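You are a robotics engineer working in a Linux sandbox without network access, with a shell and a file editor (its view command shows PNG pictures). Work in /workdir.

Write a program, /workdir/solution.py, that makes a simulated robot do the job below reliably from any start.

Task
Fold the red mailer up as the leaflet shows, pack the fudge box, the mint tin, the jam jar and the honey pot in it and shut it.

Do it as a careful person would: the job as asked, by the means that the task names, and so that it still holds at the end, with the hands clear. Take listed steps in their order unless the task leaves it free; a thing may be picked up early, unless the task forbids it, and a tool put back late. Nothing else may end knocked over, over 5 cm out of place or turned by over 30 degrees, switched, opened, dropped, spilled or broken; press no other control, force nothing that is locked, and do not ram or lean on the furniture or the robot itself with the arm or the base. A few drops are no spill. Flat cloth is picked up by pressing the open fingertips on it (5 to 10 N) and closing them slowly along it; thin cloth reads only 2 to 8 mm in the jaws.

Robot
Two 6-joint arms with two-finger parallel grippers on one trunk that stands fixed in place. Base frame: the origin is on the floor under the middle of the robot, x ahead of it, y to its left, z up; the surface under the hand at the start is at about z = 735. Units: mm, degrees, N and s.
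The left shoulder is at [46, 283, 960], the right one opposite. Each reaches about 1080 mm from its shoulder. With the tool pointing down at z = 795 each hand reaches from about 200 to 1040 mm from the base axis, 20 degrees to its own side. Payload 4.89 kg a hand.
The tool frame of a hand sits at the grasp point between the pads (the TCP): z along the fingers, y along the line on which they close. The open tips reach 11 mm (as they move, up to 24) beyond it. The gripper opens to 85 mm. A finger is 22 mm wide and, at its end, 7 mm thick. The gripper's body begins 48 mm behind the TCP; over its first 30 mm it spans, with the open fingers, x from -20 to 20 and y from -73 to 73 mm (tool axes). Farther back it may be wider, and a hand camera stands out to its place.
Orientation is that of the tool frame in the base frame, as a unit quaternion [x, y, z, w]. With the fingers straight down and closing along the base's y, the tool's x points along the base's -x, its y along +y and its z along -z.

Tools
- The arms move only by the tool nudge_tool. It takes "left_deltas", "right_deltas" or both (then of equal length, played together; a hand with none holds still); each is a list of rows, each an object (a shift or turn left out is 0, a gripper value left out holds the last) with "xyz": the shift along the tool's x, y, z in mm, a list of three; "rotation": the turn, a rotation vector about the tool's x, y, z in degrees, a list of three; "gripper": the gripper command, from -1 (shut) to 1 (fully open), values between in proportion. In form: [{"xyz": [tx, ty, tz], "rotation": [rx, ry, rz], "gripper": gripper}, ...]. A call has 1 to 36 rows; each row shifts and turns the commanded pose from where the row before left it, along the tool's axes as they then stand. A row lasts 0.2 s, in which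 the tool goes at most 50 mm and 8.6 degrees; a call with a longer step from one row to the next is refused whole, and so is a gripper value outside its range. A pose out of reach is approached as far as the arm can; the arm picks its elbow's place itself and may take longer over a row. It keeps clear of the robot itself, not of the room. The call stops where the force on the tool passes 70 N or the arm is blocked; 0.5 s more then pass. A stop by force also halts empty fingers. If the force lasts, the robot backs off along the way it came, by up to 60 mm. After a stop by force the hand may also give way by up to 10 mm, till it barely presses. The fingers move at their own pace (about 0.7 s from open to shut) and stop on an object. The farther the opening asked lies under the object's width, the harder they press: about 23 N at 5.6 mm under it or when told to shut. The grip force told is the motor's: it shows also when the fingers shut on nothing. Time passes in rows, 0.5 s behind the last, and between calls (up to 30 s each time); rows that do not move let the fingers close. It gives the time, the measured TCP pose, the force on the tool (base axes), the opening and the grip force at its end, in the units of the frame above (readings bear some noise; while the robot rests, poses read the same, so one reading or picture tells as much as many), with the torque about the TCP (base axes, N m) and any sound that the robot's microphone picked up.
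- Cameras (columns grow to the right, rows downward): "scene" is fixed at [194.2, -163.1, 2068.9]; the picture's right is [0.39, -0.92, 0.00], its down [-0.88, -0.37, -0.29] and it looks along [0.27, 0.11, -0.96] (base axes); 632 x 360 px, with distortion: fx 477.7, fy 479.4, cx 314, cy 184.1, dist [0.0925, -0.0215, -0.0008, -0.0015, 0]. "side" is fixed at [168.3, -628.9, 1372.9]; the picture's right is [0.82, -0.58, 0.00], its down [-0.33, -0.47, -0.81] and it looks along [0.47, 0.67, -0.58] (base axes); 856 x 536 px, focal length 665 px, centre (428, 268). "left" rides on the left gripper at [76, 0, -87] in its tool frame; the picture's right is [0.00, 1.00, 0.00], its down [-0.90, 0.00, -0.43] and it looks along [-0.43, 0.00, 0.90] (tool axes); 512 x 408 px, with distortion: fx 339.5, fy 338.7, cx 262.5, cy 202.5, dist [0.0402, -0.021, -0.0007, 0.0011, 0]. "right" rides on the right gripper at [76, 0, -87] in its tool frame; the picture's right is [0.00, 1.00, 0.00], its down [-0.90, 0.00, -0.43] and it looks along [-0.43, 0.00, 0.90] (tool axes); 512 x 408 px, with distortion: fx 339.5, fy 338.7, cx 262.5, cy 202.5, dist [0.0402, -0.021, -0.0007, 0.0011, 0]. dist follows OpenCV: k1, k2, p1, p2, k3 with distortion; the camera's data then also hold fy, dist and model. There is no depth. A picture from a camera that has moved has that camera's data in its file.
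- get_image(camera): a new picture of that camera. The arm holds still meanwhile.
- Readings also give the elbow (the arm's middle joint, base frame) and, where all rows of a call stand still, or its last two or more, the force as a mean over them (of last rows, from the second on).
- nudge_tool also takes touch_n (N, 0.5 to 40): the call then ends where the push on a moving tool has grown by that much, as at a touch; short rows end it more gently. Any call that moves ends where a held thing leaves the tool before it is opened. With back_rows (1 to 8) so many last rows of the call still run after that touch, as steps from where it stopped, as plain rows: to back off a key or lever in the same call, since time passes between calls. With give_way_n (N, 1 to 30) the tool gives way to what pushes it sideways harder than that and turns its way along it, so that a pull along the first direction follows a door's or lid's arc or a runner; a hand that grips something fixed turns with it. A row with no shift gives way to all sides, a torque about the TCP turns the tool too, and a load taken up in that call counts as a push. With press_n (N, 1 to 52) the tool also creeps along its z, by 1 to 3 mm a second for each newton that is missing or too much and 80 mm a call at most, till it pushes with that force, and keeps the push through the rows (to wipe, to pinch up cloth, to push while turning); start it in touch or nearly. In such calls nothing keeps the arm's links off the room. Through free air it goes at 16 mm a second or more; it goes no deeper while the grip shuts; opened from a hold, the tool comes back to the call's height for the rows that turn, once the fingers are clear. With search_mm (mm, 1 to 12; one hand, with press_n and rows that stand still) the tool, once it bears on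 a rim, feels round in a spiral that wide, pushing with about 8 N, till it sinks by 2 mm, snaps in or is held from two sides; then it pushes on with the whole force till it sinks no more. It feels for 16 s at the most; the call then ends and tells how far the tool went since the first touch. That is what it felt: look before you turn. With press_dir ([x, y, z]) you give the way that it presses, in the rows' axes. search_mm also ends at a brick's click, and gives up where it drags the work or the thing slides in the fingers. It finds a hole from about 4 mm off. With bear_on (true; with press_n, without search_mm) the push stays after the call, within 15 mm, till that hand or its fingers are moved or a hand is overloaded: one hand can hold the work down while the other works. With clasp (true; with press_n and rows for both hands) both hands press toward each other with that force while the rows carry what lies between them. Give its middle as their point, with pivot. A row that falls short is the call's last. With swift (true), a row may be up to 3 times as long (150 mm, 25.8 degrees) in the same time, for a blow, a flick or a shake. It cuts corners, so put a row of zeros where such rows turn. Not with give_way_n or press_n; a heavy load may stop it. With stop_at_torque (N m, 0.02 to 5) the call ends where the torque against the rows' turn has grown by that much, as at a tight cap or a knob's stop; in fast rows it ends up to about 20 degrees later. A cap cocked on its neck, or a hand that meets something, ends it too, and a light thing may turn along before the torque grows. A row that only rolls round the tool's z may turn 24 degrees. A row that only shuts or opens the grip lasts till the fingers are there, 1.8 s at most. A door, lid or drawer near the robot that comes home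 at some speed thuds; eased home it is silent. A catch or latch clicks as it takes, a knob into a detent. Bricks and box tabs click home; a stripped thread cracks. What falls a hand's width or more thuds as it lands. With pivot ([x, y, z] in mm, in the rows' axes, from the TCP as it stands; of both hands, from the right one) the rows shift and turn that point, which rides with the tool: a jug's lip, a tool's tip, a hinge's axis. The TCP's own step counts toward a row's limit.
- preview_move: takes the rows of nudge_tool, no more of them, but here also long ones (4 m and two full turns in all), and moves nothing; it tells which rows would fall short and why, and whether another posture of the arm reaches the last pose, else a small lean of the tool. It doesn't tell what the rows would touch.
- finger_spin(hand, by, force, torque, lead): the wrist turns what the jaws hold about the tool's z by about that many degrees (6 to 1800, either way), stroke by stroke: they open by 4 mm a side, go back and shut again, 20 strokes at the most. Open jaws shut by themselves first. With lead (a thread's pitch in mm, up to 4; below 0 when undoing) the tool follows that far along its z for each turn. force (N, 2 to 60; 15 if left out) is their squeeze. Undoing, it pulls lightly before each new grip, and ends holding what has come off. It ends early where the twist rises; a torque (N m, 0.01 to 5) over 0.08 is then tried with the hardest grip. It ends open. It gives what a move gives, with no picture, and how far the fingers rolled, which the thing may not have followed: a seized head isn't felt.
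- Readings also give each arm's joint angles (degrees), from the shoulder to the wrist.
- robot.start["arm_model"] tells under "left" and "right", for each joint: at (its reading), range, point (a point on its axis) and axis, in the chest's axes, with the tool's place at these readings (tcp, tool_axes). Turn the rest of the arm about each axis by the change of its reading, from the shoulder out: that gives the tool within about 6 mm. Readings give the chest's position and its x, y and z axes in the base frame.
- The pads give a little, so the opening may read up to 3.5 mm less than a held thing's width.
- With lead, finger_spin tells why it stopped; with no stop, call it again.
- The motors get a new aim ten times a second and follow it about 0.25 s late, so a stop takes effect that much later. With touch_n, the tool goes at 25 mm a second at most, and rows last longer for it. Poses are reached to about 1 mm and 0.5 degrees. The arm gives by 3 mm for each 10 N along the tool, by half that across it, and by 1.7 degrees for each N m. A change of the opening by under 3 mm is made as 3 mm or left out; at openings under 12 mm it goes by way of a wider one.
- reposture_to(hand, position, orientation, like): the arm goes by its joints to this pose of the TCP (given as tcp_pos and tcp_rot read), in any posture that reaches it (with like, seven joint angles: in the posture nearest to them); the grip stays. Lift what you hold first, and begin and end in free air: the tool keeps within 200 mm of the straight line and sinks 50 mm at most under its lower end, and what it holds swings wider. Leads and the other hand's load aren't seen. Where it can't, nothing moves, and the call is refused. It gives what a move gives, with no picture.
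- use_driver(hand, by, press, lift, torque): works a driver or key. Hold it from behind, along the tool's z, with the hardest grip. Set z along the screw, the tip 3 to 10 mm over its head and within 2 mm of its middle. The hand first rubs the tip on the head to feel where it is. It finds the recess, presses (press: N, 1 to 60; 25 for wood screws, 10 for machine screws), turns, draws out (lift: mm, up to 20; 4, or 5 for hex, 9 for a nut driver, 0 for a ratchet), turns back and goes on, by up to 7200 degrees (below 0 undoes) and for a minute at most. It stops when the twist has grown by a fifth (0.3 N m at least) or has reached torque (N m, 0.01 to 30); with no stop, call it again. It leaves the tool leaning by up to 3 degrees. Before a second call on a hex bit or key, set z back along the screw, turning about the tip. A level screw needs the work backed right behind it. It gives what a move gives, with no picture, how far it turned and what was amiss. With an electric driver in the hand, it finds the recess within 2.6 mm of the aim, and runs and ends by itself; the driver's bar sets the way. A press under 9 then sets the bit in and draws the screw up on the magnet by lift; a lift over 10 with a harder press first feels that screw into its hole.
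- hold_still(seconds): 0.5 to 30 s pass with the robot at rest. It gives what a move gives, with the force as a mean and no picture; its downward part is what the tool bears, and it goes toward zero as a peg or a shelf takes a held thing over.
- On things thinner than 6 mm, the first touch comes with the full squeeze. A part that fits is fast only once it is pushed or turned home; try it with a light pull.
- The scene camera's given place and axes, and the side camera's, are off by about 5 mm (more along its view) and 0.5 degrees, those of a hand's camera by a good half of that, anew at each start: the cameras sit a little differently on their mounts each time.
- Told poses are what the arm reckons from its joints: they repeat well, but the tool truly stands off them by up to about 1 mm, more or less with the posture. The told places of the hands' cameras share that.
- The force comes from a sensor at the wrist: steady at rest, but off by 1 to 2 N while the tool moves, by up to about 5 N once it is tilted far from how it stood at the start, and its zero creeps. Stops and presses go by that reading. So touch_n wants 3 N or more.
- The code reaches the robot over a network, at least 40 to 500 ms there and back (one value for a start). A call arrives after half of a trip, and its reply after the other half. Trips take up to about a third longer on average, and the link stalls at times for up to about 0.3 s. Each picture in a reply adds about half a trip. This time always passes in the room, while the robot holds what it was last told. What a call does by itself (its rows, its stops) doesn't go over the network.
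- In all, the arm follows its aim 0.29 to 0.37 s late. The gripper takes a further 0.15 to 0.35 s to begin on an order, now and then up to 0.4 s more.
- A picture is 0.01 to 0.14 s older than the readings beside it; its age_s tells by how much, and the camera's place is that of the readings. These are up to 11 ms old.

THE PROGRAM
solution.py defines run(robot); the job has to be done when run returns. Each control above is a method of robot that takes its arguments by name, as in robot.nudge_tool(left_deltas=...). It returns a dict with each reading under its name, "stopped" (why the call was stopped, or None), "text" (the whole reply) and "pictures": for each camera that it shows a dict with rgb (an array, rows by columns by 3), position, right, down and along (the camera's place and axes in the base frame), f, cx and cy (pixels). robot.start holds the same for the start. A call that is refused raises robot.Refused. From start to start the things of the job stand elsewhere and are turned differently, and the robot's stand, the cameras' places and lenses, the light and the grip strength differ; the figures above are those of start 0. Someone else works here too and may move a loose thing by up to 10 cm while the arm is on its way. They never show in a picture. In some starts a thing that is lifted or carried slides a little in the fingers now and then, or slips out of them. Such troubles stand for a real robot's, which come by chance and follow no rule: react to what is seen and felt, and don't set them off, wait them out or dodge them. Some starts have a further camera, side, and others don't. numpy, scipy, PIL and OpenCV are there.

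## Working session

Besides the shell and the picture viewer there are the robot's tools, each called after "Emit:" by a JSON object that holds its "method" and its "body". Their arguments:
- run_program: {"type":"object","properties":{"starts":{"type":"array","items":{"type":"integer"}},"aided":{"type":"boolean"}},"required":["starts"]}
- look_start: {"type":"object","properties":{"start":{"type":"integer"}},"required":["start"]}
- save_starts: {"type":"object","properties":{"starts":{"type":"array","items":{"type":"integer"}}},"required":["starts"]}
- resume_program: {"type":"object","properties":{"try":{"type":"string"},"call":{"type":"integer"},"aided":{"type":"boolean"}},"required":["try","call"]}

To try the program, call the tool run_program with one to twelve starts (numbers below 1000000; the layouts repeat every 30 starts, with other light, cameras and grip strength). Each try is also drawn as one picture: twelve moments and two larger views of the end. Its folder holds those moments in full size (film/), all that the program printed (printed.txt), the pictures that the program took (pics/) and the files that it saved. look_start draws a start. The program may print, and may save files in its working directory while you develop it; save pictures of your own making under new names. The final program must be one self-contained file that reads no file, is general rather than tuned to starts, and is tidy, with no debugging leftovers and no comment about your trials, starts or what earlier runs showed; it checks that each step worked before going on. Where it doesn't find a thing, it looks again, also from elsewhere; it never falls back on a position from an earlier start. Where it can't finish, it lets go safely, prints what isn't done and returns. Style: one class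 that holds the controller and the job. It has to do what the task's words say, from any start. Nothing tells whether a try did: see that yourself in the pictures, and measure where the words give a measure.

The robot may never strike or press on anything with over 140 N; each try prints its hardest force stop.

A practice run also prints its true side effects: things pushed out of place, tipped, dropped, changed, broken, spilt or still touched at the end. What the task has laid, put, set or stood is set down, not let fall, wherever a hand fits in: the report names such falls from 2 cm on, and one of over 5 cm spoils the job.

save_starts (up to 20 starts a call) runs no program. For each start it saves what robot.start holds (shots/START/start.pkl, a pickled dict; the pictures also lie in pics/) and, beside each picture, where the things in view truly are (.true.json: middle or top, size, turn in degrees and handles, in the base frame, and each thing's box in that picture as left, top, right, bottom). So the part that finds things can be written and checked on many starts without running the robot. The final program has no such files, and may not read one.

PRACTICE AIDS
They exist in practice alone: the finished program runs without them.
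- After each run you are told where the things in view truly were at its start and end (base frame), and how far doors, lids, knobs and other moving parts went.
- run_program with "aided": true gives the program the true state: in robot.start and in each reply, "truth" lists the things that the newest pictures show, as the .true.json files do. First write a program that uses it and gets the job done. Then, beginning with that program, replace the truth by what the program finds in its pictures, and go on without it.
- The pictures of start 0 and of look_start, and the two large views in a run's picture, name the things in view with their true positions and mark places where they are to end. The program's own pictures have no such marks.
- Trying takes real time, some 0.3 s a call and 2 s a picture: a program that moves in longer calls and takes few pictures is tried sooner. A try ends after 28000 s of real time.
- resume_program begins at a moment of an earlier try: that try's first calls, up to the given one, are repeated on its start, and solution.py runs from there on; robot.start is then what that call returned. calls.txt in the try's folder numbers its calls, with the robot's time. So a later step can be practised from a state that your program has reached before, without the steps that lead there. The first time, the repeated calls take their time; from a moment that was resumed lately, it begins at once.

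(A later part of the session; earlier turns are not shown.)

```bash
cd /workdir && cat src/b_motion.py src/d_look.py
```

```text
class MailerJob:
    def __init__(self, robot):
        self.robot = robot
        self.reading = dict(robot.start)
        self.box = np.zeros(3)  # x, y and heading of the mailer frame
        self.angles = dict.fromkeys(PANELS, 0.0)
        self.edge = self.leaflet = None  # base x of the table's front edge and of the leaflet's foot
        self.end = None  # base y of the table's left end
        self.spots = {}  # x, y and yaw of the treats that stand on the table
        self.mounts = {}
        self.aim = {}
        self.width = {side: float(self.read(side, "grip_width")) for side in HAND}
        for side in HAND:
            self.take_aim_from_reading(side)

    # ---------------------------------------------------------------- controller

    def read(self, side, name):
        return np.array(self.reading[f"{HAND[side]}_{name}"], float)

    def to_base(self, point):
        return turn_z(self.box[2]) @ point + [self.box[0], self.box[1], TABLE]

    def to_mailer(self, point):
        return turn_z(-self.box[2]) @ (point - np.array([self.box[0], self.box[1], TABLE]))

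    def force(self, side):
        """The force on a hand in the mailer frame, mirrored for the left hand."""
        return turn_z(-self.box[2]) @ self.read(side, "contact_force") * [side, 1, 1]

    def sag(self, side):
        """How far a hand stands off its aim, in the base frame."""
        return self.read(side, "tcp_pos") - self.aim[side][:3]

    def tip(self, side):
        """Where the point between the fingertips is, in the (mirrored) mailer frame."""
        reach = Rotation.from_quat(self.read(side, "tcp_rot")).apply([0.0, 0.0, tip_reach(self.width[side])])
        return self.to_mailer(self.read(side, "tcp_pos") + reach) * [side, 1, 1]

    def take_aim_from_reading(self, side):
        axes = Rotation.from_quat(self.read(side, "tcp_rot")).as_matrix()
        up = -axes[:2, 2]
        sine = np.hypot(*up)
        lean = up / max(sine, 1e-9) * np.degrees(np.arctan2(sine, -axes[2, 2]))
        twist = attitude(lean, 0.0).T @ axes
        yaw = -np.degrees(np.arctan2(twist[1, 0], twist[0, 0]))
        near = self.aim[side][5] if side in self.aim else 30.0 * side
        self.aim[side] = np.r_[self.read(side, "tcp_pos"), lean, near + wrap(yaw - near)]

    @staticmethod
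    def waypoint(point, lean=(0, 0), yaw=0.0, width=0.0, offset=None):
        """Base frame: the tool point `offset` (by default between the fingertips) lies at `point`."""
        offset = (0.0, 0.0, tip_reach(width)) if offset is None else offset
        return np.r_[point, lean, yaw, offset, width].astype(float)

    def at(self, side, point, lean=(0, 0), yaw=0.0, width=0.0, finger=0, back=0.0):
        """A waypoint in the mailer frame; finger = 1 or -1 puts that fingertip, `back` behind its pad, at the point."""
        lean = turn_z(self.box[2])[:2, :2] @ [side * lean[0], lean[1]]
        offset = (0.0, side * finger * (width / 2 + back), tip_reach(width))
        return self.waypoint(self.to_base(np.multiply(point, [side, 1, 1])), lean,
                             side * yaw + self.box[2] + 90.0, width, offset)

    def shifted(self, side, shift, width=None):
        """The present aim, moved by a shift in the (mirrored) mailer frame."""
        aim = self.aim[side]
        point = aim[:3] + turn_z(self.box[2]) @ np.multiply(shift, [side, 1, 1])
        return self.waypoint(point, aim[3:5], aim[5], self.width[side] if width is None else width, (0, 0, 0))

    def interpolate(self, side, path, step, turn):
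        """One TCP pose and opening for each row along a list of waypoints."""
        poses, last = [], self.aim[side]
        for goal in path:
            offset = goal[6:9]
            start = np.r_[last[:3] + attitude(last[3:5], last[5]) @ offset, last[3:]]
            change = goal[:6] - start
            angle = np.hypot(*change[3:5]) + abs(change[5])
            swing = np.radians(angle) * np.linalg.norm(offset)
            length = np.linalg.norm(change[:3])
            count = int(np.ceil(max(length / step, (length + swing) / 49.0, angle / turn, 1.0) - 1e-6))
            for part in np.arange(1, count + 1) / count:
                pose = start + part * change
                last = np.r_[pose[:3] - attitude(pose[3:5], pose[5]) @ offset, pose[3:]]
                poses.append(np.r_[last, goal[9]])
        return poses

    def rows(self, side, poses):
        rows, last = [], self.aim[side]
        for pose in poses:
            axes, new_axes = attitude(last[3:5], last[5]), attitude(pose[3:5], pose[5])
            rows.append({"xyz": (axes.T @ (pose[:3] - last[:3])).tolist(),
                         "rotation": Rotation.from_matrix(axes.T @ new_axes).as_rotvec(degrees=True).tolist(),
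                         "gripper": float(np.clip(pose[6] / 42.5 - 1.0, -1.0, 1.0))})
            last = pose
        return rows

    def move(self, paths, step=45.0, turn=8.5, carrying=False, **options):
        """Run the hands in `paths` through their waypoints; returns why the motion stopped, if it did."""
        poses = {side: self.interpolate(side, path, step, turn) for side, path in paths.items()}
        while any(poses.values()):
            count = min(36, max(map(len, poses.values())))
            batch = {side: (own + own[-1:] * count)[:count] for side, own in poses.items() if own}
            reply = self.robot.nudge_tool(**options, **{
                f"{HAND[side]}_deltas": self.rows(side, own) for side, own in batch.items()})
            self.reading.update(reply)
            stopped, short = reply["stopped"], "short by" in reply["text"]
            for side, own in batch.items():
                self.aim[side], self.width[side] = own[-1][:6], own[-1][6]
                short |= "press_n" not in options and np.linalg.norm(self.sag(side)) > 32.0
            if stopped or short or "press_n" in options:
                for side in batch:
                    self.take_aim_from_reading(side)
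            if short and not stopped:
                raise OutOfReach("a hand fell short of its aim")
            if not stopped:
                poses = {side: own[count:] for side, own in poses.items()}
            elif "left the tool" in stopped and not carrying:
                # Empty fingers that spring back from a push look like a lost load: go on.
                row = re.search(r"row (\d+)", stopped)
                done = int(row.group(1)) if row else count
                for side, own in batch.items():
                    rest = [np.r_[pose[:6], 0, 0, 0, pose[6]] for pose in poses[side][done - 1:] or own[-1:]]
                    poses[side] = self.interpolate(side, rest, 49.0, 8.55)
            elif "left the tool" in stopped or "touch_n" in options:
                return stopped
            else:
                raise Trouble(stopped)
        return None

    def free_move(self, paths, **options):
        """A motion that ends in free air, where the reading shows what the arm is really told."""
        stopped = self.move(paths, **options)
        for side in paths:
            if np.linalg.norm(self.sag(side)) > 2.0:
                self.take_aim_from_reading(side)
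        return stopped

    def press(self, paths, force, direction=(0, 0, -1), **options):
        """Run waypoints while pushing with a set force along a (mirrored) mailer-frame direction."""
        side = next(iter(paths))
        along = turn_z(self.box[2]) @ np.multiply(direction, [side, 1, 1])
        in_tool = attitude(self.aim[side][3:5], self.aim[side][5]).T @ along
        return self.move(paths, press_n=force, press_dir=in_tool.tolist(), **options)

    def wait(self, seconds):
        self.reading.update(self.robot.hold_still(seconds=seconds))

    def pause(self, side, rows=3):
        """Waypoints that keep a hand still, so that its fingers and its force reading settle."""
        return [self.shifted(side, (0, 0, 0))] * rows

    # ---------------------------------------------------------------- looking

    def looking(self, spot, yaw, tilt, distance):
        """A hand whose camera sees a spot on the table from `distance`, `tilt` off the vertical, clear of its fingers."""
        lean = turn_z(yaw)[:2, :2] @ [SIGHT - tilt, 0.0]
        offset = HAND_CAMERA + distance * np.array([-sind(SIGHT), 0.0, cosd(SIGHT)])
        return self.waypoint(np.r_[spot, TABLE] - attitude(lean, yaw) @ offset, lean, yaw, 85, (0, 0, 0))

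    def look(self, paths):
        """Run the hands through their waypoints and take a picture with each."""
        with suppress(OutOfReach):
            self.free_move({side: path + path[-1:] for side, path in paths.items()})
        return [remounted(make_view(self.robot.get_image(camera=HAND[side])["pictures"][HAND[side]], HAND[side]),
                          self.mounts) for side in paths]

    def overview(self, side, x=480.0):
        return self.looking((x, -side * 345.0), 0, np.interp(x, [480, 720], [10, 20]), 520)

    def survey(self):
        """Views of the far and the near half of the table."""
        return [view for x in (720.0, 480.0) for view in self.look({side: [self.overview(side, x)] for side in HAND})]

    def find_things(self):
        """Find the blank, learn from it how the hand cameras really sit, then find the table's limits and the treats."""
        for _ in range(3):
            views = self.survey()
            self.box = fit_mailer(views, search_blank(views), self.angles).box
            middle = self.to_base(BLANK_MIDDLE)[:2]
            for side in HAND:
                for yaw, tilt, distance, aside in CALIBRATION_VIEWS:
                    views += self.look({side: [self.looking(middle - [0, side * aside], side * yaw, tilt, distance)]})
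                self.free_move({side: [self.overview(side)]})
            fit = fit_mailer(views, self.box, self.angles, cameras=list(HAND.values()))
            if fit.confirmed.sum() > 600 and np.all(fit.confirmed > 0.7 * fit.expected - 10):
                break
        else:
            raise Trouble("the flat mailer was not found")
        self.box, self.mounts = fit.box, fit.mounts
        views = [remounted(view, self.mounts) for view in views]
        self.edge = find_table_edge(views[2:4])
        self.end, self.leaflet = find_table_end(views[:4], self.edge), find_leaflet(views[:4], self.edge)
        self.note_treats(views)
        for name in TREATS:
            if name not in self.spots:
                self.seek(name)

    def sightings(self, views, name):
        """The places on the table at which the views show a treat."""
        return [place for view in views for place in find_treat(view, name)
                if self.edge + 20.0 < place[0] < self.leaflet + 60.0 and place[1] < self.end - 20.0]

    def note_treats(self, views):
        """Note each treat at the place on which most views agree; from afar one jar may pass for the other."""
        seen = [(name, place) for name in TREATS for place in self.sightings(views, name)]

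        def votes(name, place):
            return sum(1.0 if other == name else 0.4 * (TREATS[other].label == TREATS[name].label)
                       for other, near in seen if np.hypot(*(near - place)[:2]) < 15.0)

        for name, place in sorted(((name, place) for name in TREATS for _, place in seen), key=lambda entry: -votes(*entry)):
            if name not in self.spots and votes(name, place) and self.is_vacant(place):
                self.spots[name] = place

    def is_vacant(self, place):
        return all(np.hypot(*(place - spot)[:2]) > 25.0 for spot in self.spots.values())

    def follow_treats(self, views):
        """Where the views show a treat at a new place, seek it and its like from close by."""
        moved = {TREATS[name].label for name in TREATS if any(map(self.is_vacant, self.sightings(views, name)))}
        for name in TREATS:
            if TREATS[name].label in moved:
                self.seek(name)

    def side_of(self, spot):
        return LEFT if spot[1] > self.box[1] else RIGHT

    def seek(self, name):
        """See a treat from close by: at its last place, else round about it, else anywhere on the table."""
        last = [self.spots[name][:2]] if name in self.spots else []
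        sides = sorted(HAND, key=lambda side: side * sum(spot[1] for spot in last))
        stations = [(spot, distance) for spot in last for distance in (290, 440)] + [
            ((self.edge + x, min(-side * y, self.end - 200.0)), 440)
            for side in sides for x, y in ((120, 430), (330, 430), (300, 240), (100, 240))]
        for _ in range(16):
            spot, distance = stations.pop(0)
            side = self.side_of(spot)
            # Near its own shoulder or the wall, the hand looks from the middle of the table.
            turn = max(np.interp(arm_span(side, spot) - distance / 2, [270, 330], [90, 0]),
                       np.interp(self.end - spot[1], [130, 180], [75, 0]))
            pose = self.looking(spot, -side * turn, 26, distance)
            places = self.sightings(self.look({side: self.over_to(side, pose)}), name)
            if places:
                place = min(places, key=lambda place: np.hypot(*(place[:2] - spot)))
                if distance < 300 and np.hypot(*(place[:2] - spot)) < 60.0:
                    self.spots[name] = place
                    return
                stations.insert(0, (place[:2], 290))
            if not stations:
                break
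        raise Trouble(f"the {name} was not found")

    def over_to(self, side, pose):
        """Waypoints to a pose that leave a low place upwards."""
        return [self.shifted(side, (0, 0, max(TABLE + 130.0 - self.aim[side][2], 0.0))), pose]

    def side_views(self, middle, tilt=25.0):
        """The mailer, seen by each hand from its own side of a point on it."""
        middle = self.to_base(middle)[:2]
        return self.look({side: [self.looking(middle - [0, side * 70.0], side * 90, tilt, 490 * cosd(tilt - 25.0))] for side in HAND})

    def find_blank(self):
        """Measure the flat blank's pose; where it is not as expected, search the table for it."""
        for _ in range(3):
            views = self.side_views(BLANK_MIDDLE)
            fit = fit_mailer(views, self.box, self.angles)
            if fit.confirmed.sum() > max(0.8 * fit.expected.sum(), 150):
                self.box = fit.box
                return views
            self.box = search_blank(self.survey())
        raise Trouble("the flat mailer was lost from sight")

    def inspect(self, wanted, tilt=25.0):
        """Measure the mailer's pose and folds; `wanted` gives the range for each fold that was just worked on."""
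        views = self.side_views([0.0, -15.0, 0.0], tilt)
        wanted = {**{wall: (self.angles[wall],) * 2 for wall in ("back", "front")}, **wanted}
        loose = [name for name in PANELS if name in wanted or abs(self.angles[name]) > 1.0]
        fits = []
        for roam in (18.0, 120.0):
            fits.append(fit_mailer(views, *scan_mailer(views, self.box, self.angles, wanted, roam), loose))
            if fits[-1].confirmed.sum() > 0.8 * fits[-1].expected.sum():
                break
        fit = max(fits, key=lambda fit: fit.confirmed.sum())
        if fit.confirmed.sum() < 0.4 * fit.expected.sum():
            raise Trouble("the mailer was lost from sight")
        self.box, self.angles = fit.box, fit.angles
```

```bash
cd /workdir && cat src/d_slide.py src/e_fold.py
```

```text
    # ---------------------------------------------------------------- lining the blank up

    def work_place(self):
        """Where the blank is folded: square to the robot, its front wall reaching over the table's edge."""
        far = np.interp(self.edge, [400, 490], [0, 1])
        return np.array([self.edge + 105.0 - 20.0 * far, min(-60.0 * far, self.end - 600.0), -90.0])

    def box_distance(self):
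        """The base x at which the mailer is folded on, once its front wall stands."""
        return max(self.work_place()[0], min(self.edge + 225.0, 515.0))

    def blank_path(self):
        """Poses of the blank on its way to the work place; for a large turn it first goes to where there is room."""
        goal = self.work_place()
        turn = wrap(goal[2] - self.box[2])
        stops = [np.r_[self.to_base(BLANK_MIDDLE)[:2], self.box[2]],
                 np.r_[goal[:2] + (turn_z(goal[2]) @ BLANK_MIDDLE)[:2], self.box[2] + turn]]
        if abs(turn) > 25.0:
            room = [min(self.edge + 215.0, self.leaflet - 270.0), goal[1]]
            stops[1:1] = [np.r_[room, self.box[2]], np.r_[room, self.box[2] + turn]]
        path = [stops[0]]
        for start, end in zip(stops, stops[1:]):
            path += list(np.linspace(start, end, 2 + int(max(abs(end[2] - start[2]) / 4.0, np.hypot(*(end - start)[:2]) / 18.0)))[1:])
        return [pose - turn_z(pose[2]) @ BLANK_MIDDLE for pose in path]

    def cage_stroke(self, path):
        """The two opposite corners by which the hands can take the blank farthest, and the part of the path they manage."""
        def merit(corners):
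            left, right = (np.array([placed(corners[side], pose) for pose in path]) for side in (LEFT, RIGHT))
            slant = np.abs(np.degrees(np.arctan2(*(left - right).T)))
            fine = ((slant < 56) & (np.minimum(left, right)[:, 0] > self.edge + 20)
                    & (np.maximum(left, right)[:, 0] < self.leaflet - 55)
                    & (np.maximum(arm_span(LEFT, left), arm_span(RIGHT, right)) < 880))
            count = int(np.cumprod(fine).sum())
            return count, -slant[:max(count, 1)].max()

        corners = max(({side: (flip * a[0], a[1]), -side: (flip * b[0], b[1])}
                       for a, b in CAGE_CORNERS for flip in (1, -1) for side in HAND), key=merit)
        return corners, path[:max(merit(corners)[0], 2)]

    def slide_blank(self):
        """One stroke: the flat blank is caged by two opposite corners, each between open fingertips, and slid along."""
        corners, path = self.cage_stroke(self.blank_path())
        midway = (path[0][2] + path[-1][2]) / 2

        def cage(side, pose, gap, height, width=58.0):
            outward = np.sign(corners[side])
            diagonal = np.degrees(np.arctan2(*outward[::-1])) + midway
            yaw = 30.0 * side + wrap(2 * (diagonal - 30.0 * side)) / 2 + pose[2] - midway
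            spot = placed(corners[side] + outward * (gap - 18.0 / np.sqrt(2)), pose)
            return self.waypoint(np.r_[spot, TABLE + height], (0, 0), yaw, width)

        fit = fit_mailer(self.look({side: [cage(side, path[0], 6, 120, 85)] for side in HAND}), self.box, self.angles)
        if fit.confirmed.sum() < 0.6 * fit.expected.sum() or np.hypot(*(fit.box - self.box)[:2]) > 5.0:
            return
        self.free_move({side: [cage(side, path[0], 6, height) for height in (40, 12)] for side in HAND})
        low = {side: -0.7 - self.sag(side)[2] for side in HAND}
        self.move({side: [cage(side, path[0], 6, 3)] + [cage(side, path[0], 6, low[side])] * 2
                   + [cage(side, pose, 1.0, low[side]) for pose in path + path[-1:]] for side in HAND}, step=25.0)
        self.free_move({side: [cage(side, path[-1], 5, height) for height in (3, 100)] for side in HAND})
        self.box = np.r_[path[-1][:2], wrap(path[-1][2])]

    def room_at(self, spots):
        """How far spots on the table lie from all that the sliding blank and the folding hands will sweep."""
        path, goal = self.blank_path(), self.work_place()
        corners = [(flip * x, y) for pair in CAGE_CORNERS for x, y in pair for flip in (1, -1)]
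        card, fingers = (cKDTree(np.concatenate([placed(points, pose) for pose in path])).query(spots)[0]
                         for points in (OUTLINE[:, :2], corners))
        y, x = np.abs(spots - goal[:2]).T
        return np.minimum.reduce([card - 20.0, fingers - 45.0, np.maximum(x - 345.0, y - 110.0 - self.box_distance() + goal[0]), x - 225.0])

    def treats_in_way(self):
        return [name for name, spot in self.spots.items() if self.room_at(spot[None, :2])[0] < TREATS[name].width / 2 + 4.0]

    def clear_way(self):
        """Set the treats that are in the way aside, the outermost first."""
        for name in sorted(self.treats_in_way(), key=lambda name: -abs(self.spots[name][1] - self.box[1])):
            others = [spot[:2] for other, spot in self.spots.items() if other != name]
            spots = grid(np.arange(self.edge + 70.0, min(self.edge + 400.0, 820.0), 15.0),
                         np.arange(-530.0, min(self.end - 150.0, 501.0), 15.0), 0.0).reshape(-1, 3)[:, :2]
            room = np.minimum.reduce([self.room_at(spots) - 55.0, cKDTree(others).query(spots)[0] - 115.0,
                                      arm_span(self.side_of(self.spots[name]), spots) - 410.0])
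            self.shift_treat(name, spots[np.argmin(np.hypot(*(spots - self.spots[name][:2]).T) - 8.0 * np.minimum(room, 0.0))])

    def line_up_blank(self):
        for _ in range(12):
            self.attempt(self.clear_way)
            self.follow_treats(self.find_blank())
            if self.treats_in_way():
                continue
            off = self.work_place() - self.box
            if abs(off[0]) < 6.0 and abs(off[1]) < 15.0 and abs(wrap(off[2])) < 2.5:
                return
            self.attempt(self.slide_blank)
        raise Trouble("the blank could not be slid to the table's edge")

    # ---------------------------------------------------------------- folding

    def hold(self, side, x, y, lean=(30, 0), yaw=90.0, width=70.0, force=22.0, top=CARD):
        """Pin the mailer down with two spread fingertips, the hand leaning away from the work."""
        touch = top + 11.0 * sind(np.hypot(*lean))
        self.free_move({side: [self.at(side, (x, y, touch + height), lean, yaw, width) for height in (90, 12, 3)]})
        self.press({side: self.pause(side, 6)}, force, bear_on=True)

    def hold_side_strip(self, side):
        self.hold(side, 195, -5, (30, 0), 90, 70, force=30)

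    def hold_base(self, side):
        self.hold(side, 28, -5, (28, 0), 90, 24, force=32)

    def hold_wall(self, side):
        self.hold(side, 103, -8, (30, 0), 90, 60, force=32, top=59.0)

    def rest_pose(self, side):
        return self.at(side, (210, -10, 150), (10, 0), 45, 40)

    def let_go(self, side):
        """Lift a holding hand straight up and take it to its own side."""
        self.free_move({side: [self.shifted(side, (0, 0, height)) for height in (8, 20, 95)] + [self.rest_pose(side)]})

    def lift_off(self, side):
        self.free_move({side: [self.shifted(side, shift) for shift in ((0, 0, 8), (2, 0, 20), (45, 0, 90))]})

    def against(self, side, point, facing, out=0.0, up=0.0, lean=0.0):
        """The shut fingers with their flat back against a point that faces `facing` (degrees from x)."""
        outward = np.array([cosd(facing), sind(facing), 0.0])
        return self.at(side, np.r_[point, 0.0][:3] + out * outward + [0, 0, up], lean * outward[:2], abs(facing), 0,
                       -1 if facing < 0 else 1, FINGER)

    def pushing(self, side, crease, facing, angle, length, overlap, lean=0.0):
        """The shut fingers behind a flap that stands at `angle`, reaching `overlap` past its edge."""
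        slope = max(angle, 90.0 - lean)
        out = length * cosd(angle) - overlap * cosd(slope) + CARD / 2 * sind(angle)
        up = length * sind(angle) - overlap * sind(slope) + CARD / 2 * (1 - cosd(angle))
        return self.against(side, crease, facing, out, up, lean)

    def touch_down(self, side):
        """Set the fingertips lightly on the table just below them."""
        free = self.force(side)[2]
        for push in (4.0, 4.5, 5.5, 7.0, 9.0):
            self.press({side: self.pause(side, 5)}, max(push + free, 1.0))
            if self.force(side)[2] > free + 2.5:
                return
        raise Trouble("the fingers did not meet the table")

    def raise_edge(self, side, edge, facing, radius, angle, overhang=0.0):
        """Push the shut fingertips against a flat flap's outer edge and swing it up by friction.

        Where the edge overhangs the table, the fingertips reach that far below it.
        """
        outward = np.array([cosd(facing), sind(facing), 0.0])
        self.free_move({side: [self.against(side, edge, facing, *spot)
                               for spot in ((7 if overhang else -25, 85), (7, 30), (7, 12), (7, 3 - overhang))]})
        if not overhang:
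            self.touch_down(side)
        self.move({side: [self.shifted(side, -4 * outward + [0, 0, 0.5])]})
        while self.force(side) @ outward < 10.5:
            if (self.tip(side)[:2] - edge) @ outward[:2] < FINGER - 10:
                raise Trouble("the fingers found no edge to push on")
            self.press({side: self.pause(side, 6)}, 13.0, -outward)
        start = self.tip(side) - FINGER * outward
        angles = np.linspace(0, angle, 14)
        radii = radius - np.interp(angles, [0, 15, 45], [0, 0.5, 3.5])
        arc = [self.against(side, start, facing, part * cosd(turn) - radius, part * sind(turn))
               for turn, part in zip(angles, radii)]
        self.move({side: arc[1:] + arc[-1:] * (1 if overhang else 10)})
        if not overhang:
            self.free_move({side: arc[::-2][:3] + [self.against(side, start, facing, 0, 0.75 * radius),
                                                   self.against(side, start, facing, -15, radius + 10)]})

    def crease(self, side, path, depth):
        """Push a wall over along a path and bear down on it, so that it springs back to upright."""
        self.move({side: path + [path[-1] - np.eye(10)[2] * depth * part for part in (0.3, 0.6, 1, 1, 1)]})
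        self.wait(6.0)
        self.move({side: path[:-4:-1]})

    def lift_lid(self):
        """Raise the tuck flap and carry the straight lid up by it, so that only the back wall's crease bends."""
        def carry(angle, width=0.0, up=0.0):
            lean = np.interp(angle, [60, 120], [0, 8])
            radius = 182.5 + np.interp(angle, [0, 30], [0, 0.7])
            point = (55, HALF_DEPTH + radius * cosd(angle) - 24 * sind(lean), 1.5 + radius * sind(angle) + 24 * cosd(lean) + up)
            return np.r_[self.at(RIGHT, point, (6, -lean), 90)[:9], width]

        self.hold(LEFT, 32, 175, (35, 0), 90, 76, force=42)
        if self.angles["tuck"] < 30.0:
            self.raise_edge(RIGHT, (45, 301), 90, 57, 72)
        self.free_move({RIGHT: [self.at(RIGHT, (55, 264, height), (6, 0), 90, 70) for height in (70, 70, 70, 70, 14)]})
        self.move({RIGHT: [carry(0, 70)] * 2 + [carry(0, 30)] * 2 + [carry(0)] * 5}, step=10.0)
        if self.read(RIGHT, "grip_width") < 1.2:
            raise Trouble("the fingers missed the tuck flap")
        self.lift_off(LEFT)
        self.hold_side_strip(LEFT)
        self.move({RIGHT: [carry(angle) for angle in [*range(3, 31, 4), *range(35, 121, 5)]]}, carrying=True)
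        self.move({RIGHT: [carry(angle) for angle in range(112, 71, -8)]}, carrying=True)
        self.free_move({RIGHT: [carry(72, 50)] * 3 + [carry(72, 50, 55)]})

    def fold_back_wall(self):
        """Lift the lid, then push it over from behind till it lies on the base."""
        def push(angle, overlap=30.0):
            return self.pushing(RIGHT, (30, HALF_DEPTH), 90, angle, 239.5, overlap, np.interp(overlap, [30, 190], [20, 6]))

        if self.angles["back"] < 45.0:
            self.lift_lid()
        else:
            self.hold_side_strip(LEFT)
        self.free_move({RIGHT: [self.at(RIGHT, point, (6, 0), 90) for point in ((55, 195, 255), (40, 240, 195), (30, 250, 130))]})
        path = [push(angle) for angle in range(48, 121, 6)] + [push(124, overlap) for overlap in range(30, 191, 20)]
        self.move({RIGHT: path})
        self.crease(RIGHT, [push(angle, 190) for angle in (131, 138, 145, 152)], 12.0)
        self.free_move({RIGHT: path[:4:-1]})
        self.free_move({RIGHT: [self.shifted(RIGHT, (0, 10, 50)), self.at(RIGHT, (220, 60, 270), (10, 0), 90)]})
        self.let_go(LEFT)

    def fold_front_wall(self):
        """Lift the wall by its overhanging edge, then push it over till it lies on the base."""
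        def push(angle):
            return self.pushing(RIGHT, (24, -HALF_DEPTH), -90, angle, WALL, np.interp(angle, [60, 120], [18, 12]),
                                np.interp(angle, [30, 90], [0, 6]))

        self.free_move({side: [self.rest_pose(side)] for side in HAND})
        if self.angles["front"] < 20.0:
            self.hold(LEFT, 28, -10, (28, 0), 90, 62, force=42)
            self.free_move({RIGHT: [self.at(RIGHT, (150, -120, 110), (0, 0), 90)]})
            self.raise_edge(RIGHT, (24, -125), -90, WALL, 62, overhang=18.0)
            self.free_move({RIGHT: [push(angle) for angle in (54, 42, 28)]})
            self.lift_off(LEFT)
        else:
            self.free_move({RIGHT: [push(20) + np.eye(10)[2] * height for height in (90, 0)]})
        self.hold_side_strip(LEFT)
        self.crease(RIGHT, [push(angle) for angle in range(35, 148, 8)], 20.0)
        self.free_move({RIGHT: [push(angle) for angle in range(140, 79, -12)]})
        self.free_move({RIGHT: [self.shifted(RIGHT, (0, -5, 50)), self.rest_pose(RIGHT)]})
        self.let_go(LEFT)

    def push_back(self):
        """Where the mailer lies too near the robot for the leaning hands, push it away by its front wall."""
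        distance = self.box_distance() - self.box[0]
        if distance > 30.0:
            def behind(y, z):
                return self.at(RIGHT, (0, y - HALF_DEPTH - 14.0, z), (0, -8), 0, 85)

            self.free_move({RIGHT: [self.rest_pose(RIGHT), behind(-25, 100), behind(-25, 10)]})
            self.free_move({RIGHT: [behind(distance, 10)]}, step=10.0)
            self.free_move({RIGHT: [behind(distance - 20, 10), behind(distance - 25, 100)]})
            self.box[:2] = self.to_base([0.0, distance, 0.0])[:2]
            self.free_move({RIGHT: [self.rest_pose(RIGHT)]})
            self.inspect({})

    def fold_ears(self, side):
        self.free_move({hand: [self.rest_pose(hand)] for hand in HAND})
        self.hold_base(-side)
        for end, ear in ((1, "back ear"), (-1, "front ear")):
            if self.angles[ear, side] < 70.0:
                self.fold_ear(side, end)
        if side == LEFT:
            self.straighten_front_wall(side)
        self.free_move({side: [self.shifted(side, (20, 0, 10)), self.rest_pose(side)]})
        self.let_go(-side)

    def fold_ear(self, side, end):
        """Sweep the shut fingertips round the crease of the front (end = -1) or back (end = 1) ear.

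        The fingers sink as they go, so that their drag keeps the wall upright.
        """
        def behind(turn, gap=0.0, out=0.0, up=0.0):
            off = CARD / 2 + FINGER * abs(sind(turn)) + 11.0 * abs(cosd(turn)) + gap
            point = (95.0 + 42.0 * cosd(turn) + off * sind(turn) + out,
                     end * (HALF_DEPTH + 1.5 - 42.0 * sind(turn) + off * cosd(turn)),
                     np.interp(turn, [0, 80, 168], [24, 26, 10]) + up)
            lean = (np.interp(turn, [20, 120], [45, 15]), np.interp(turn, [0, 90], [0, -18])) if end > 0 else (15, 0)
            return self.at(side, point, lean)

        self.free_move({side: [behind(-25, 12, 65, 80), behind(-25, 12, 50, 15), behind(-25, 12)]})
        self.move({side: [behind(turn) for turn in np.linspace(-20, 168, 20)]})
        self.wait(4.0)
        self.free_move({side: [behind(turn, up=-0.2 * (168 - turn)) for turn in (150, 130, 110, 85)] + [behind(85, up=75)]})

    def straighten_front_wall(self, side):
        path = [self.pushing(side, (55, -HALF_DEPTH), -90, angle, WALL, 14, 6) for angle in (68, 78, 86, 92, 94, 94, 94)]
        above = path[0] + np.eye(10)[2] * 50
        self.free_move({side: [above, path[0]]})
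        self.free_move({side: path + path[3::-1] + [above]})

    def prop_back_wall(self, side):
        """Bring a hand round behind the lid and push it till the back wall is upright."""
        def push(angle):
            return self.pushing(side, (35, HALF_DEPTH), 90, angle, 239.5, 30, 20)

        self.free_move({side: [self.shifted(side, (0, 0, height)) for height in (8, 20, 95)]
                        + [self.at(side, (150, -10, 190), (20, 0), 90), self.at(side, (170, 40, 275), (10, 10), 90),
                           self.at(side, (110, 175, 250), (0, 20), 90), push(60)]})
        self.move({side: [push(angle) for angle in (66, 72, 78, 84, 88, 92, 94, 94)]})

    def stand_side(self, side):
        """Bend the inner wall up, then stand the outer wall up by it, the jaws opening round the roll."""
        def lifting(outer, roll, lean=45.0, width=0.0, out=0.0, up=0.0):
            turns = np.array([outer, outer + 7.0, outer + roll, outer + roll - 90.0])
            lengths = np.array([63.1, 6.8, 29.0, CARD / 2])
            point = (HALF_LENGTH + lengths @ cosd(turns) + out, -8, CARD / 2 + lengths @ sind(turns) + up)
            return self.at(side, point, (lean, -6), 0, width, 1, FINGER)

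        self.raise_edge(side, (229.5, 0), 0, 65, 70)
        self.free_move({side: [lifting(0, 30, out=50, up=55), lifting(0, 30, out=45), lifting(0, 30, out=20)]})
        self.move({side: [lifting(0, 30), lifting(0, 40), lifting(2, 50), lifting(6, 60)]
                   + [lifting(outer, 66) for outer in range(12, 31, 6)]
                   + [lifting(outer, 66, np.interp(outer, [30, 60], [45, 38]), np.interp(outer, [30, 50], [0, 42]))
                      for outer in range(32, 61, 2)] + [lifting(outer, 66, 38, 42) for outer in range(64, 85, 4)]}, step=8.0)

    def roll_side(self, side, prop):
        """With one finger behind the outer wall, roll the inner wall down with the other."""
        def rolling(width, height, lean, x=101.5):
            return [self.at(side, (x, 15, height + 1.5), (lean, -15), 0, width, -1)] * 3

        for stage in ((36, 52, 30), (36, 47, 20)):
            self.move({side: rolling(*stage)}, step=4.0)
        if prop:
            self.prop_back_wall(-side)
        for stage in ((38, 42, 13), (38, 36, 9), (32, 30, 5), (25, 26, 2), (18, 24, 0), (15, 22, 0, 100.5)):
            self.move({side: rolling(*stage)}, step=4.0)

    def seat_tabs(self, side):
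        """Bear on the top of the double wall with the palm and work the jaws till the tabs click into their slots."""
        self.move({side: [self.at(side, (93.0, 14, 28), (0, -38), 0, 15)]}, step=6.0, turn=4.0)
        self.move({side: [self.at(side, (94.3, 14, 16), (0, -38), 0, 14)] * 3}, step=4.0)
        for force in (26.0, 29.0, 32.0, 35.0, 39.0, 43.0):
            deeper = np.clip((force - self.force(side)[2]) / 2.4, 0.0, 9.0)
            for shift, width in ((-deeper, 14), (0, 0)):
                self.move({side: [self.shifted(side, (0, 0, shift), width)] * 5})
                if "click" in self.reading["text"]:
                    return
        raise Trouble("the tabs did not click")

    def fold_side(self, side):
        """Roll a side strip into a double wall over its ears; for the first one, the other hand props the back wall."""
        first = self.angles["outer", -side] < 45.0
        self.free_move({hand: [self.rest_pose(hand)] for hand in HAND})
        (self.hold_base if first else self.hold_wall)(-side)
        self.stand_side(side)
        self.roll_side(side, first)
        self.seat_tabs(side)
        if first:
            self.free_move({-side: [self.shifted(-side, (0, 50, 0)), self.shifted(-side, (60, 90, 60)),
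                                    self.at(-side, (220, 60, 270), (10, 0), 90)]})
        self.free_move({side: [self.at(side, (92, 14, 20), (0, -38), 0, 24)] * 4
                        + [self.at(side, (92, 0, 95), (0, -38), 0, 24), self.rest_pose(side)]})
        if not first:
            self.let_go(-side)
```

```bash
cd /workdir && cat src/f_pack.py src/g_shut.py src/h_job.py src/z_run.py dev/x7.py
```

```text
    # ---------------------------------------------------------------- packing

    def holding(self, treat, spot, yaw, height, width):
        """The jaws round a treat whose foot is `height` above a spot on the table."""
        lean = turn_z(yaw)[:2, :2] @ [-treat.lean, 0.0]
        point = np.r_[spot[:2], TABLE + height + treat.grip + 7.0 * cosd(treat.lean)]
        return self.waypoint(point, lean, yaw, width, (0.0, 0.0, tip_reach(treat.width) - 7.0))

    def holds(self, side, treat):
        return abs(self.read(side, "grip_width") - treat.width + 1.5) < 5.5

    def grasp_yaw(self, name, treat):
        """The yaw that keeps the hand clear of other treats, the mailer, the arm's own shoulder and the wall."""
        spot = self.spots[name]
        side = self.side_of(spot)
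        card = place_points(OUTLINE[:, :3], OUTLINE_PANEL, self.box, self.angles)
        neighbours = np.reshape([other[:2] for key, other in self.spots.items() if key != name], (-1, 2))

        def room(yaw):
            pose = np.r_[spot[:2], yaw]
            fingers, body = placed([(0, 48), (0, -48)], pose), placed([(0, 70), (0, -70), (-85, 0), (-130 * sind(treat.lean) - 85, 0)], pose)
            wrist = placed((-265.0 * sind(treat.lean), 0), pose)
            return min(0.0, gap(fingers, neighbours) - 70.0, gap(body, card[card[:, 2] > TABLE + 20.0, :2]) - 35.0,
                       arm_span(side, wrist) - 375.0, 3.0 * (self.end - wrist[1] - 150.0)) - 0.05 * abs(yaw + side * 5.0)

        yaws = wrap(spot[2] + np.array([-90.0, 90.0])) if name == "fudge box" else np.arange(-120.0, 121.0, 15.0)
        return max((yaw for yaw in yaws if abs(yaw) < 140.0), key=room)

    def pick(self, name, treat):
        """Take a treat off the table, after a last look from just above it; returns the hand and its yaw."""
        for _ in range(5):
            self.seek(name)
            spot, yaw = self.spots[name], self.grasp_yaw(name, treat)
            side = self.side_of(spot)
            view, = self.look({side: [self.holding(treat, spot, yaw, height, 85) for height in (110, 50)]})
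            if not any(np.hypot(*(place - spot)[:2]) < 5.0 for place in find_treat(view, name)):
                continue
            self.move({side: [self.holding(treat, spot, yaw, 34, 85)]})
            if not self.move({side: [self.holding(treat, spot, yaw, 0, 85)]}, touch_n=8.0):
                self.move({side: [self.holding(treat, spot, yaw, 0, 0)] * 3})
                lost = self.move({side: [self.holding(treat, spot, yaw, height, 0) for height in (6, 15)]}, carrying=True)
                if not lost and self.holds(side, treat):
                    return side, yaw
            self.free_move({side: [self.shifted(side, (0, 0, 0), 85)] * 4 + [self.holding(treat, spot, yaw, 60, 85)]})
        raise Trouble(f"the {name} could not be picked up")

    def set_down(self, side, treat, spot, yaw, floor):
        """Lower a treat till it stands, open the fingers a little and lift them off it."""
        self.move({side: [self.holding(treat, spot, yaw, floor - 1.5, 0)]}, step=5.0, carrying=True, touch_n=5.0)
        self.free_move({side: [self.shifted(side, (0, 0, 0), treat.width + 8)] * 2})
        self.free_move({side: [self.holding(treat, spot, yaw, height, treat.width + 8) for height in (20, 45, 75)]})

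    def carry(self, name, treat, side, stops, floor):
        """Carry a treat through (spot, yaw, height) stops and set it down; notes where it was last in the fingers."""
        try:
            lost = self.move({side: [self.holding(treat, *stop, 0) for stop in stops]}, carrying=True)
            spot, yaw, _ = stops[-1]
        except Trouble:
            lost, spot, yaw = None, self.aim[side][:2], self.aim[side][5]
        if lost or not self.holds(side, treat):
            print(f"The {name} slipped out of the fingers.")
            spot = self.aim[side][:2]
            self.free_move({side: [self.shifted(side, (0, 0, 60), treat.width + 8)]})
        else:
            self.set_down(side, treat, spot, yaw, floor)
        self.spots[name] = np.r_[spot, yaw + 90.0]

    def shift_treat(self, name, goal):
        """Move a treat to another spot on the table."""
        treat = TREATS[name]._replace(lean=0.0)
        side, yaw = self.pick(name, treat)
        self.carry(name, treat, side, [(self.spots[name], yaw, 48), (goal, 0, 48), (goal, 0, 48), (goal, 0, 15)], 0.0)
        self.free_move({side: self.over_to(side, self.overview(side))})

    def look_inside(self, side):
        """The points of the box's floor (mailer frame) that something stands on."""
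        view, = self.look({side: [self.rest_pose(side)] * bool(abs(self.tip(side)[0]) > 70.0)
                           + [self.at(side, (30, -30, 170), (0, -10), 0, 85), self.looking(self.box[:2], 0, 12, 380)]})
        self.free_move({side: [self.at(side, (210, -20, 280), (0, 0), 0, 85), self.rest_pose(side)]})
        fit = fit_mailer([view], self.box, self.angles, ["front", "back", "lid", "tuck"])
        if fit.confirmed.sum() < 0.5 * fit.expected.sum() or np.abs(fit.box - self.box).max() > 9.0:
            self.inspect({})
        points = grid(np.arange(-84.0, 85.0), np.arange(-52.0, 53.0), 24.0) - [0.0, 0.0, TABLE]
        covered = np.uint8(sample(view["red"], project(view, points @ turn_z(self.box[2]).T + self.to_base(np.zeros(3)))) < 0)
        return points[cv2.morphologyEx(covered, cv2.MORPH_OPEN, np.ones((9, 9))) > 0, :2]

    def free_place(self, name, covered):
        """The treat with its own place in the box or, where another has come to lie there, the nearest free one."""
        def cost(treat):
            x, y = np.abs(covered - treat.place).T
            return (np.sum(np.hypot(x, y) < treat.width / 2) + 0.2 * np.sum((x < treat.width / 2 + 10.0) & (y < 11.0))
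                    + 5.0 * np.hypot(*np.subtract(treat.place, own.place)))

        own = TREATS[name]
        shifts = np.linspace(-1.0, 1.0, 31) * (66.0 - own.width / 2)
        return min([own] + [own._replace(place=(x, y), lean=lean) for x in shifts for y, lean in ((-25.0, 0.0), (30.0, 20.0))], key=cost)

    def put_in(self, name, treat):
        """Carry a treat round the front of the open lid and set it down at its place in the box."""
        side, yaw = self.pick(name, treat)
        start, along = self.to_mailer(np.r_[self.spots[name][:2], 0.0]), self.box[2] + 90.0
        out, gate, wall, inside, place = placed([(side * max(side * start[0], 230.0), start[1]), (side * 230.0, -15.0),
                                                 (side * 190.0, -15.0), (treat.place[0], -15.0), treat.place], self.box)
        self.carry(name, treat, side, [(self.spots[name], yaw, 48), (out, yaw, 48), (gate, along, 48), (wall, along, 88),
                                       (inside, along, 88), (place, along, 70), (place, along, 70), (place, along, 45),
                                       (place, along, CARD + 20)], CARD)

    def pack(self):
        """Pack the treats one by one; each counts as packed once more of the box's floor is seen to be covered."""
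        covered = np.zeros((0, 2))
        for name in TREATS:
            for _ in range(4):
                side, before = self.side_of(self.spots[name]), len(covered)
                self.attempt(self.put_in, name, self.free_place(name, covered))
                covered = self.look_inside(side)
                if len(covered) > before + 400:
                    del self.spots[name]
                    break
            else:
                raise Trouble(f"the {name} could not be put in the box")

    # ---------------------------------------------------------------- shutting

    def fold_wing(self, side):
        """Sweep the shut fingertips round the wing's crease, low down, where they hardly bend the lid."""
        def behind(turn, gap=0.0, out=0.0, up=0.0):
            off = CARD / 2 + FINGER * abs(sind(turn)) + 11.0 * abs(cosd(turn)) + gap
            radius = np.interp(turn, [0, 90], [42, 38])
            point = (87.0 + radius * cosd(turn) + off * sind(turn) + out,
                     HALF_DEPTH - radius * sind(turn) + off * cosd(turn), 118.0 + up)
            return self.at(side, point, (np.interp(turn, [20, 120], [45, 15]), np.interp(turn, [0, 90], [0, -18])))

        self.free_move({hand: [self.rest_pose(hand)] for hand in HAND})
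        self.hold_wall(-side)
        self.free_move({side: [behind(-25, 12, 65, 40), behind(-25, 12, 50), behind(-25, 12)]})
        self.move({side: [behind(turn) for turn in np.linspace(-20, 170, 20)]})
        self.wait(4.0)
        self.free_move({side: [behind(turn) for turn in (150, 130, 110, 85)] + [behind(85, 10, 40, 30), self.rest_pose(side)]})
        self.let_go(-side)

    def crease_tuck(self, side):
        """Pinch the tuck flap from above and bend it over, the lid leaning back to make room."""
        def pinch(lid, tuck, width=0.0, out=0.0):
            turns, lengths = np.array([lid, lid + tuck]), np.array([119.5, 22.0 + out])
            point = (35, HALF_DEPTH - lengths @ sind(turns), 64.5 + lengths @ cosd(turns))
            return np.r_[self.at(side, point, (0, -lid - tuck), 90)[:9], width]

        self.free_move({side: [self.at(side, (190, 30, 265), (0, 0), 90, 80), pinch(0, 3, 80, 50), pinch(0, 3, 80)]})
        self.move({side: [pinch(0, 3)] * 2})
        self.move({side: [pinch(-0.28 * tuck, tuck) for tuck in range(12, 101, 8)]}, carrying=True)
        self.wait(3.0)
        self.move({side: [pinch(-28 + 4.5 * k, 100 - 5 * k) for k in range(1, 9)]}, carrying=True)
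        self.free_move({side: [pinch(2, 58, 40)] * 4 + [pinch(2, 58, 40, 50), pinch(-4, 30, 40, 80)]})

    def tuck_in(self, side):
        """Fold the tuck flap over, then straddle it and the lid and swing both down.

        Once the flap is in the box, the finger on the lid goes on alone.
        """
        def straddle(lid, tuck, width=43.0, out=0.0):
            lean = np.interp(lid, [0, 20, 73], [-3, 0, 36])
            turns = np.array([lid, lid + tuck, lid + tuck - 90.0, lean])
            lengths = np.array([119.5, (43.0 * cosd(lid - lean) - 2.0) / sind(112), CARD / 2, out])
            point = (15, HALF_DEPTH - lengths @ sind(turns), 64.5 + lengths @ cosd(turns))
            return self.at(side, point, (12, -lean), 90, width, 1, FINGER if lid + tuck < 90 + lean else 0.0)

        def bearing(lid, lean, up=0.0):
            point = (15, HALF_DEPTH - 86.0 * sind(lid), 66.0 + 86.0 * cosd(lid) + up)
            return self.at(side, point, (12, -lean), 90, 43, -1)

        self.free_move({side: [straddle(0, 50, out=45), straddle(0, 50, out=15)]})
        self.move({side: [straddle(0, tuck) for tuck in (50, 60, 72, 84, 96, 104, 112, 112)]})
        self.move({side: [straddle(lid, np.interp(lid, [62, 73], [112, 104])) for lid in np.linspace(4, 73, 24)]})
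        self.move({side: [bearing(*stage) for stage in ((74, 30), (76, 22), (79, 10), (84, 0), (90, 0))]}, step=5.0)
        self.wait(4.0)
        self.free_move({side: [bearing(90, 0, height) for height in (15, 70)]})

    def press_lid(self, side):
        self.free_move({side: [self.at(side, (10, -42, height), (8, 0), 0, 60) for height in (150, 110)]})
        self.move({side: [self.at(side, (10, -42, 63), (8, 0), 0, 60)]}, step=6.0)
        self.wait(6.0)
        self.let_go(side)

    def reopen_lid(self, side):
        """Push a lid whose tuck flap missed the box back upright, by the flap's edge."""
        def push(lid, out=0.0, up=-22.0):
            turns, lengths = np.array([lid, lid + self.angles["tuck"]]), np.array([119.5, 57.0])
            return self.against(side, (35, HALF_DEPTH - lengths @ sind(turns), 64.5 + lengths @ cosd(turns)), -90, out, up)

        lid = self.angles["lid"]
        self.free_move({side: [self.at(side, (190, -90, 220), (0, 0), 90), push(lid, 15, 70), push(lid, 15)]})
        self.move({side: [push(angle) for angle in np.linspace(lid, -22, 16)]})
        self.wait(3.0)
        self.free_move({side: [push(-10), push(5, 10), push(5, 10, 50)]})

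    def shut_lid(self):
        self.free_move({hand: [self.rest_pose(hand)] for hand in HAND})
        self.hold_wall(RIGHT)
        if self.angles["lid"] < 62.0 or self.angles["tuck"] < 75.0:
            if self.angles["lid"] > 15.0:
                self.reopen_lid(LEFT)
            if self.angles["tuck"] < 30.0:
                self.crease_tuck(LEFT)
            self.tuck_in(LEFT)
        self.press_lid(LEFT)
        self.let_go(RIGHT)

    # ---------------------------------------------------------------- the job

    def back_off(self):
        """Open the fingers a little, draw both hands back and up, and take them to their own sides."""
        for side in HAND:
            self.take_aim_from_reading(side)
            self.width[side] = min(self.read(side, "grip_width") + 12.0, 85.0)
        with suppress(Trouble):
            self.free_move({side: self.pause(side, 4) + [np.r_[self.aim[side], 0, 0, 45, self.width[side]]] for side in HAND}, step=15.0)
        with suppress(Trouble):
            self.free_move({side: [self.shifted(side, (0, 0, max(TABLE + 275.0 - self.aim[side][2], 0.0)))] for side in HAND}, step=30.0)
        with suppress(Trouble):
            self.free_move({side: [self.overview(side)] for side in HAND})

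    def attempt(self, action, *arguments):
        """Run an action; if it runs into trouble, get the hands clear so that the result can be looked at."""
        try:
            action(*arguments)
        except Trouble as trouble:
            print(f"Backing off: {trouble}")
            self.back_off()

    def achieve(self, wanted, action, *arguments, tilt=25.0):
        """Do a folding step, look at the result, and repeat it until the folds stand within their `wanted` ranges."""
        for _ in range(3):
            self.attempt(action, *arguments)
            self.inspect(wanted, tilt)
            if all(low <= self.angles[name] <= high for name, (low, high) in wanted.items()):
                return
        raise Trouble("the card did not stay folded")

    def fold_long_walls(self):
        upright, flat = (68.0, 108.0), (-45.0, 30.0)
        self.achieve({"back": upright, "lid": (-20, 20), "tuck": (-20, 70), **{("back ear", side): flat for side in HAND}},
                     self.fold_back_wall)
        self.achieve({"front": upright, **{("front ear", side): flat for side in HAND}}, self.fold_front_wall)
        self.push_back()

    def fold_all_ears(self):
        for side in (RIGHT, LEFT):
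            self.achieve({(ear, side): (70, 120) for ear in ("back ear", "front ear")}, self.fold_ears, side)

    def fold_side_walls(self):
        for side in (LEFT, RIGHT):
            self.achieve({("outer", side): (80, 100), ("top", side): (65, 115), ("inner", side): (65, 115)}, self.fold_side, side)

    def shut(self):
        self.inspect({})
        for side in (RIGHT, LEFT):
            self.achieve({("wing", side): (70, 115)}, self.fold_wing, side)
        # Seen from low down, a lid that is not quite shut stands out above the walls.
        self.achieve({"lid": (85, 125), "tuck": (75, 105)}, self.shut_lid, tilt=55.0)

    def work(self):
        steps = [("finding the mailer and the treats", self.find_things), ("lining the blank up", self.line_up_blank),
                 ("folding up the back and front walls", self.fold_long_walls), ("folding the ears in", self.fold_all_ears),
                 ("rolling the side walls", self.fold_side_walls), ("packing the treats", self.pack), ("shutting the lid", self.shut)]
        for number, (_, step) in enumerate(steps):
            try:
                step()
            except (Trouble, self.robot.Refused) as trouble:
                print(f"Stopped: {trouble}. Not done: {'; '.join(what for what, _ in steps[number:])}.")
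                self.back_off()
                return
        print("The mailer is folded, packed and shut.")


def run(robot):
    MailerJob(robot).work()
def experiment(j):
    j.verbose=False
    j.work()
```

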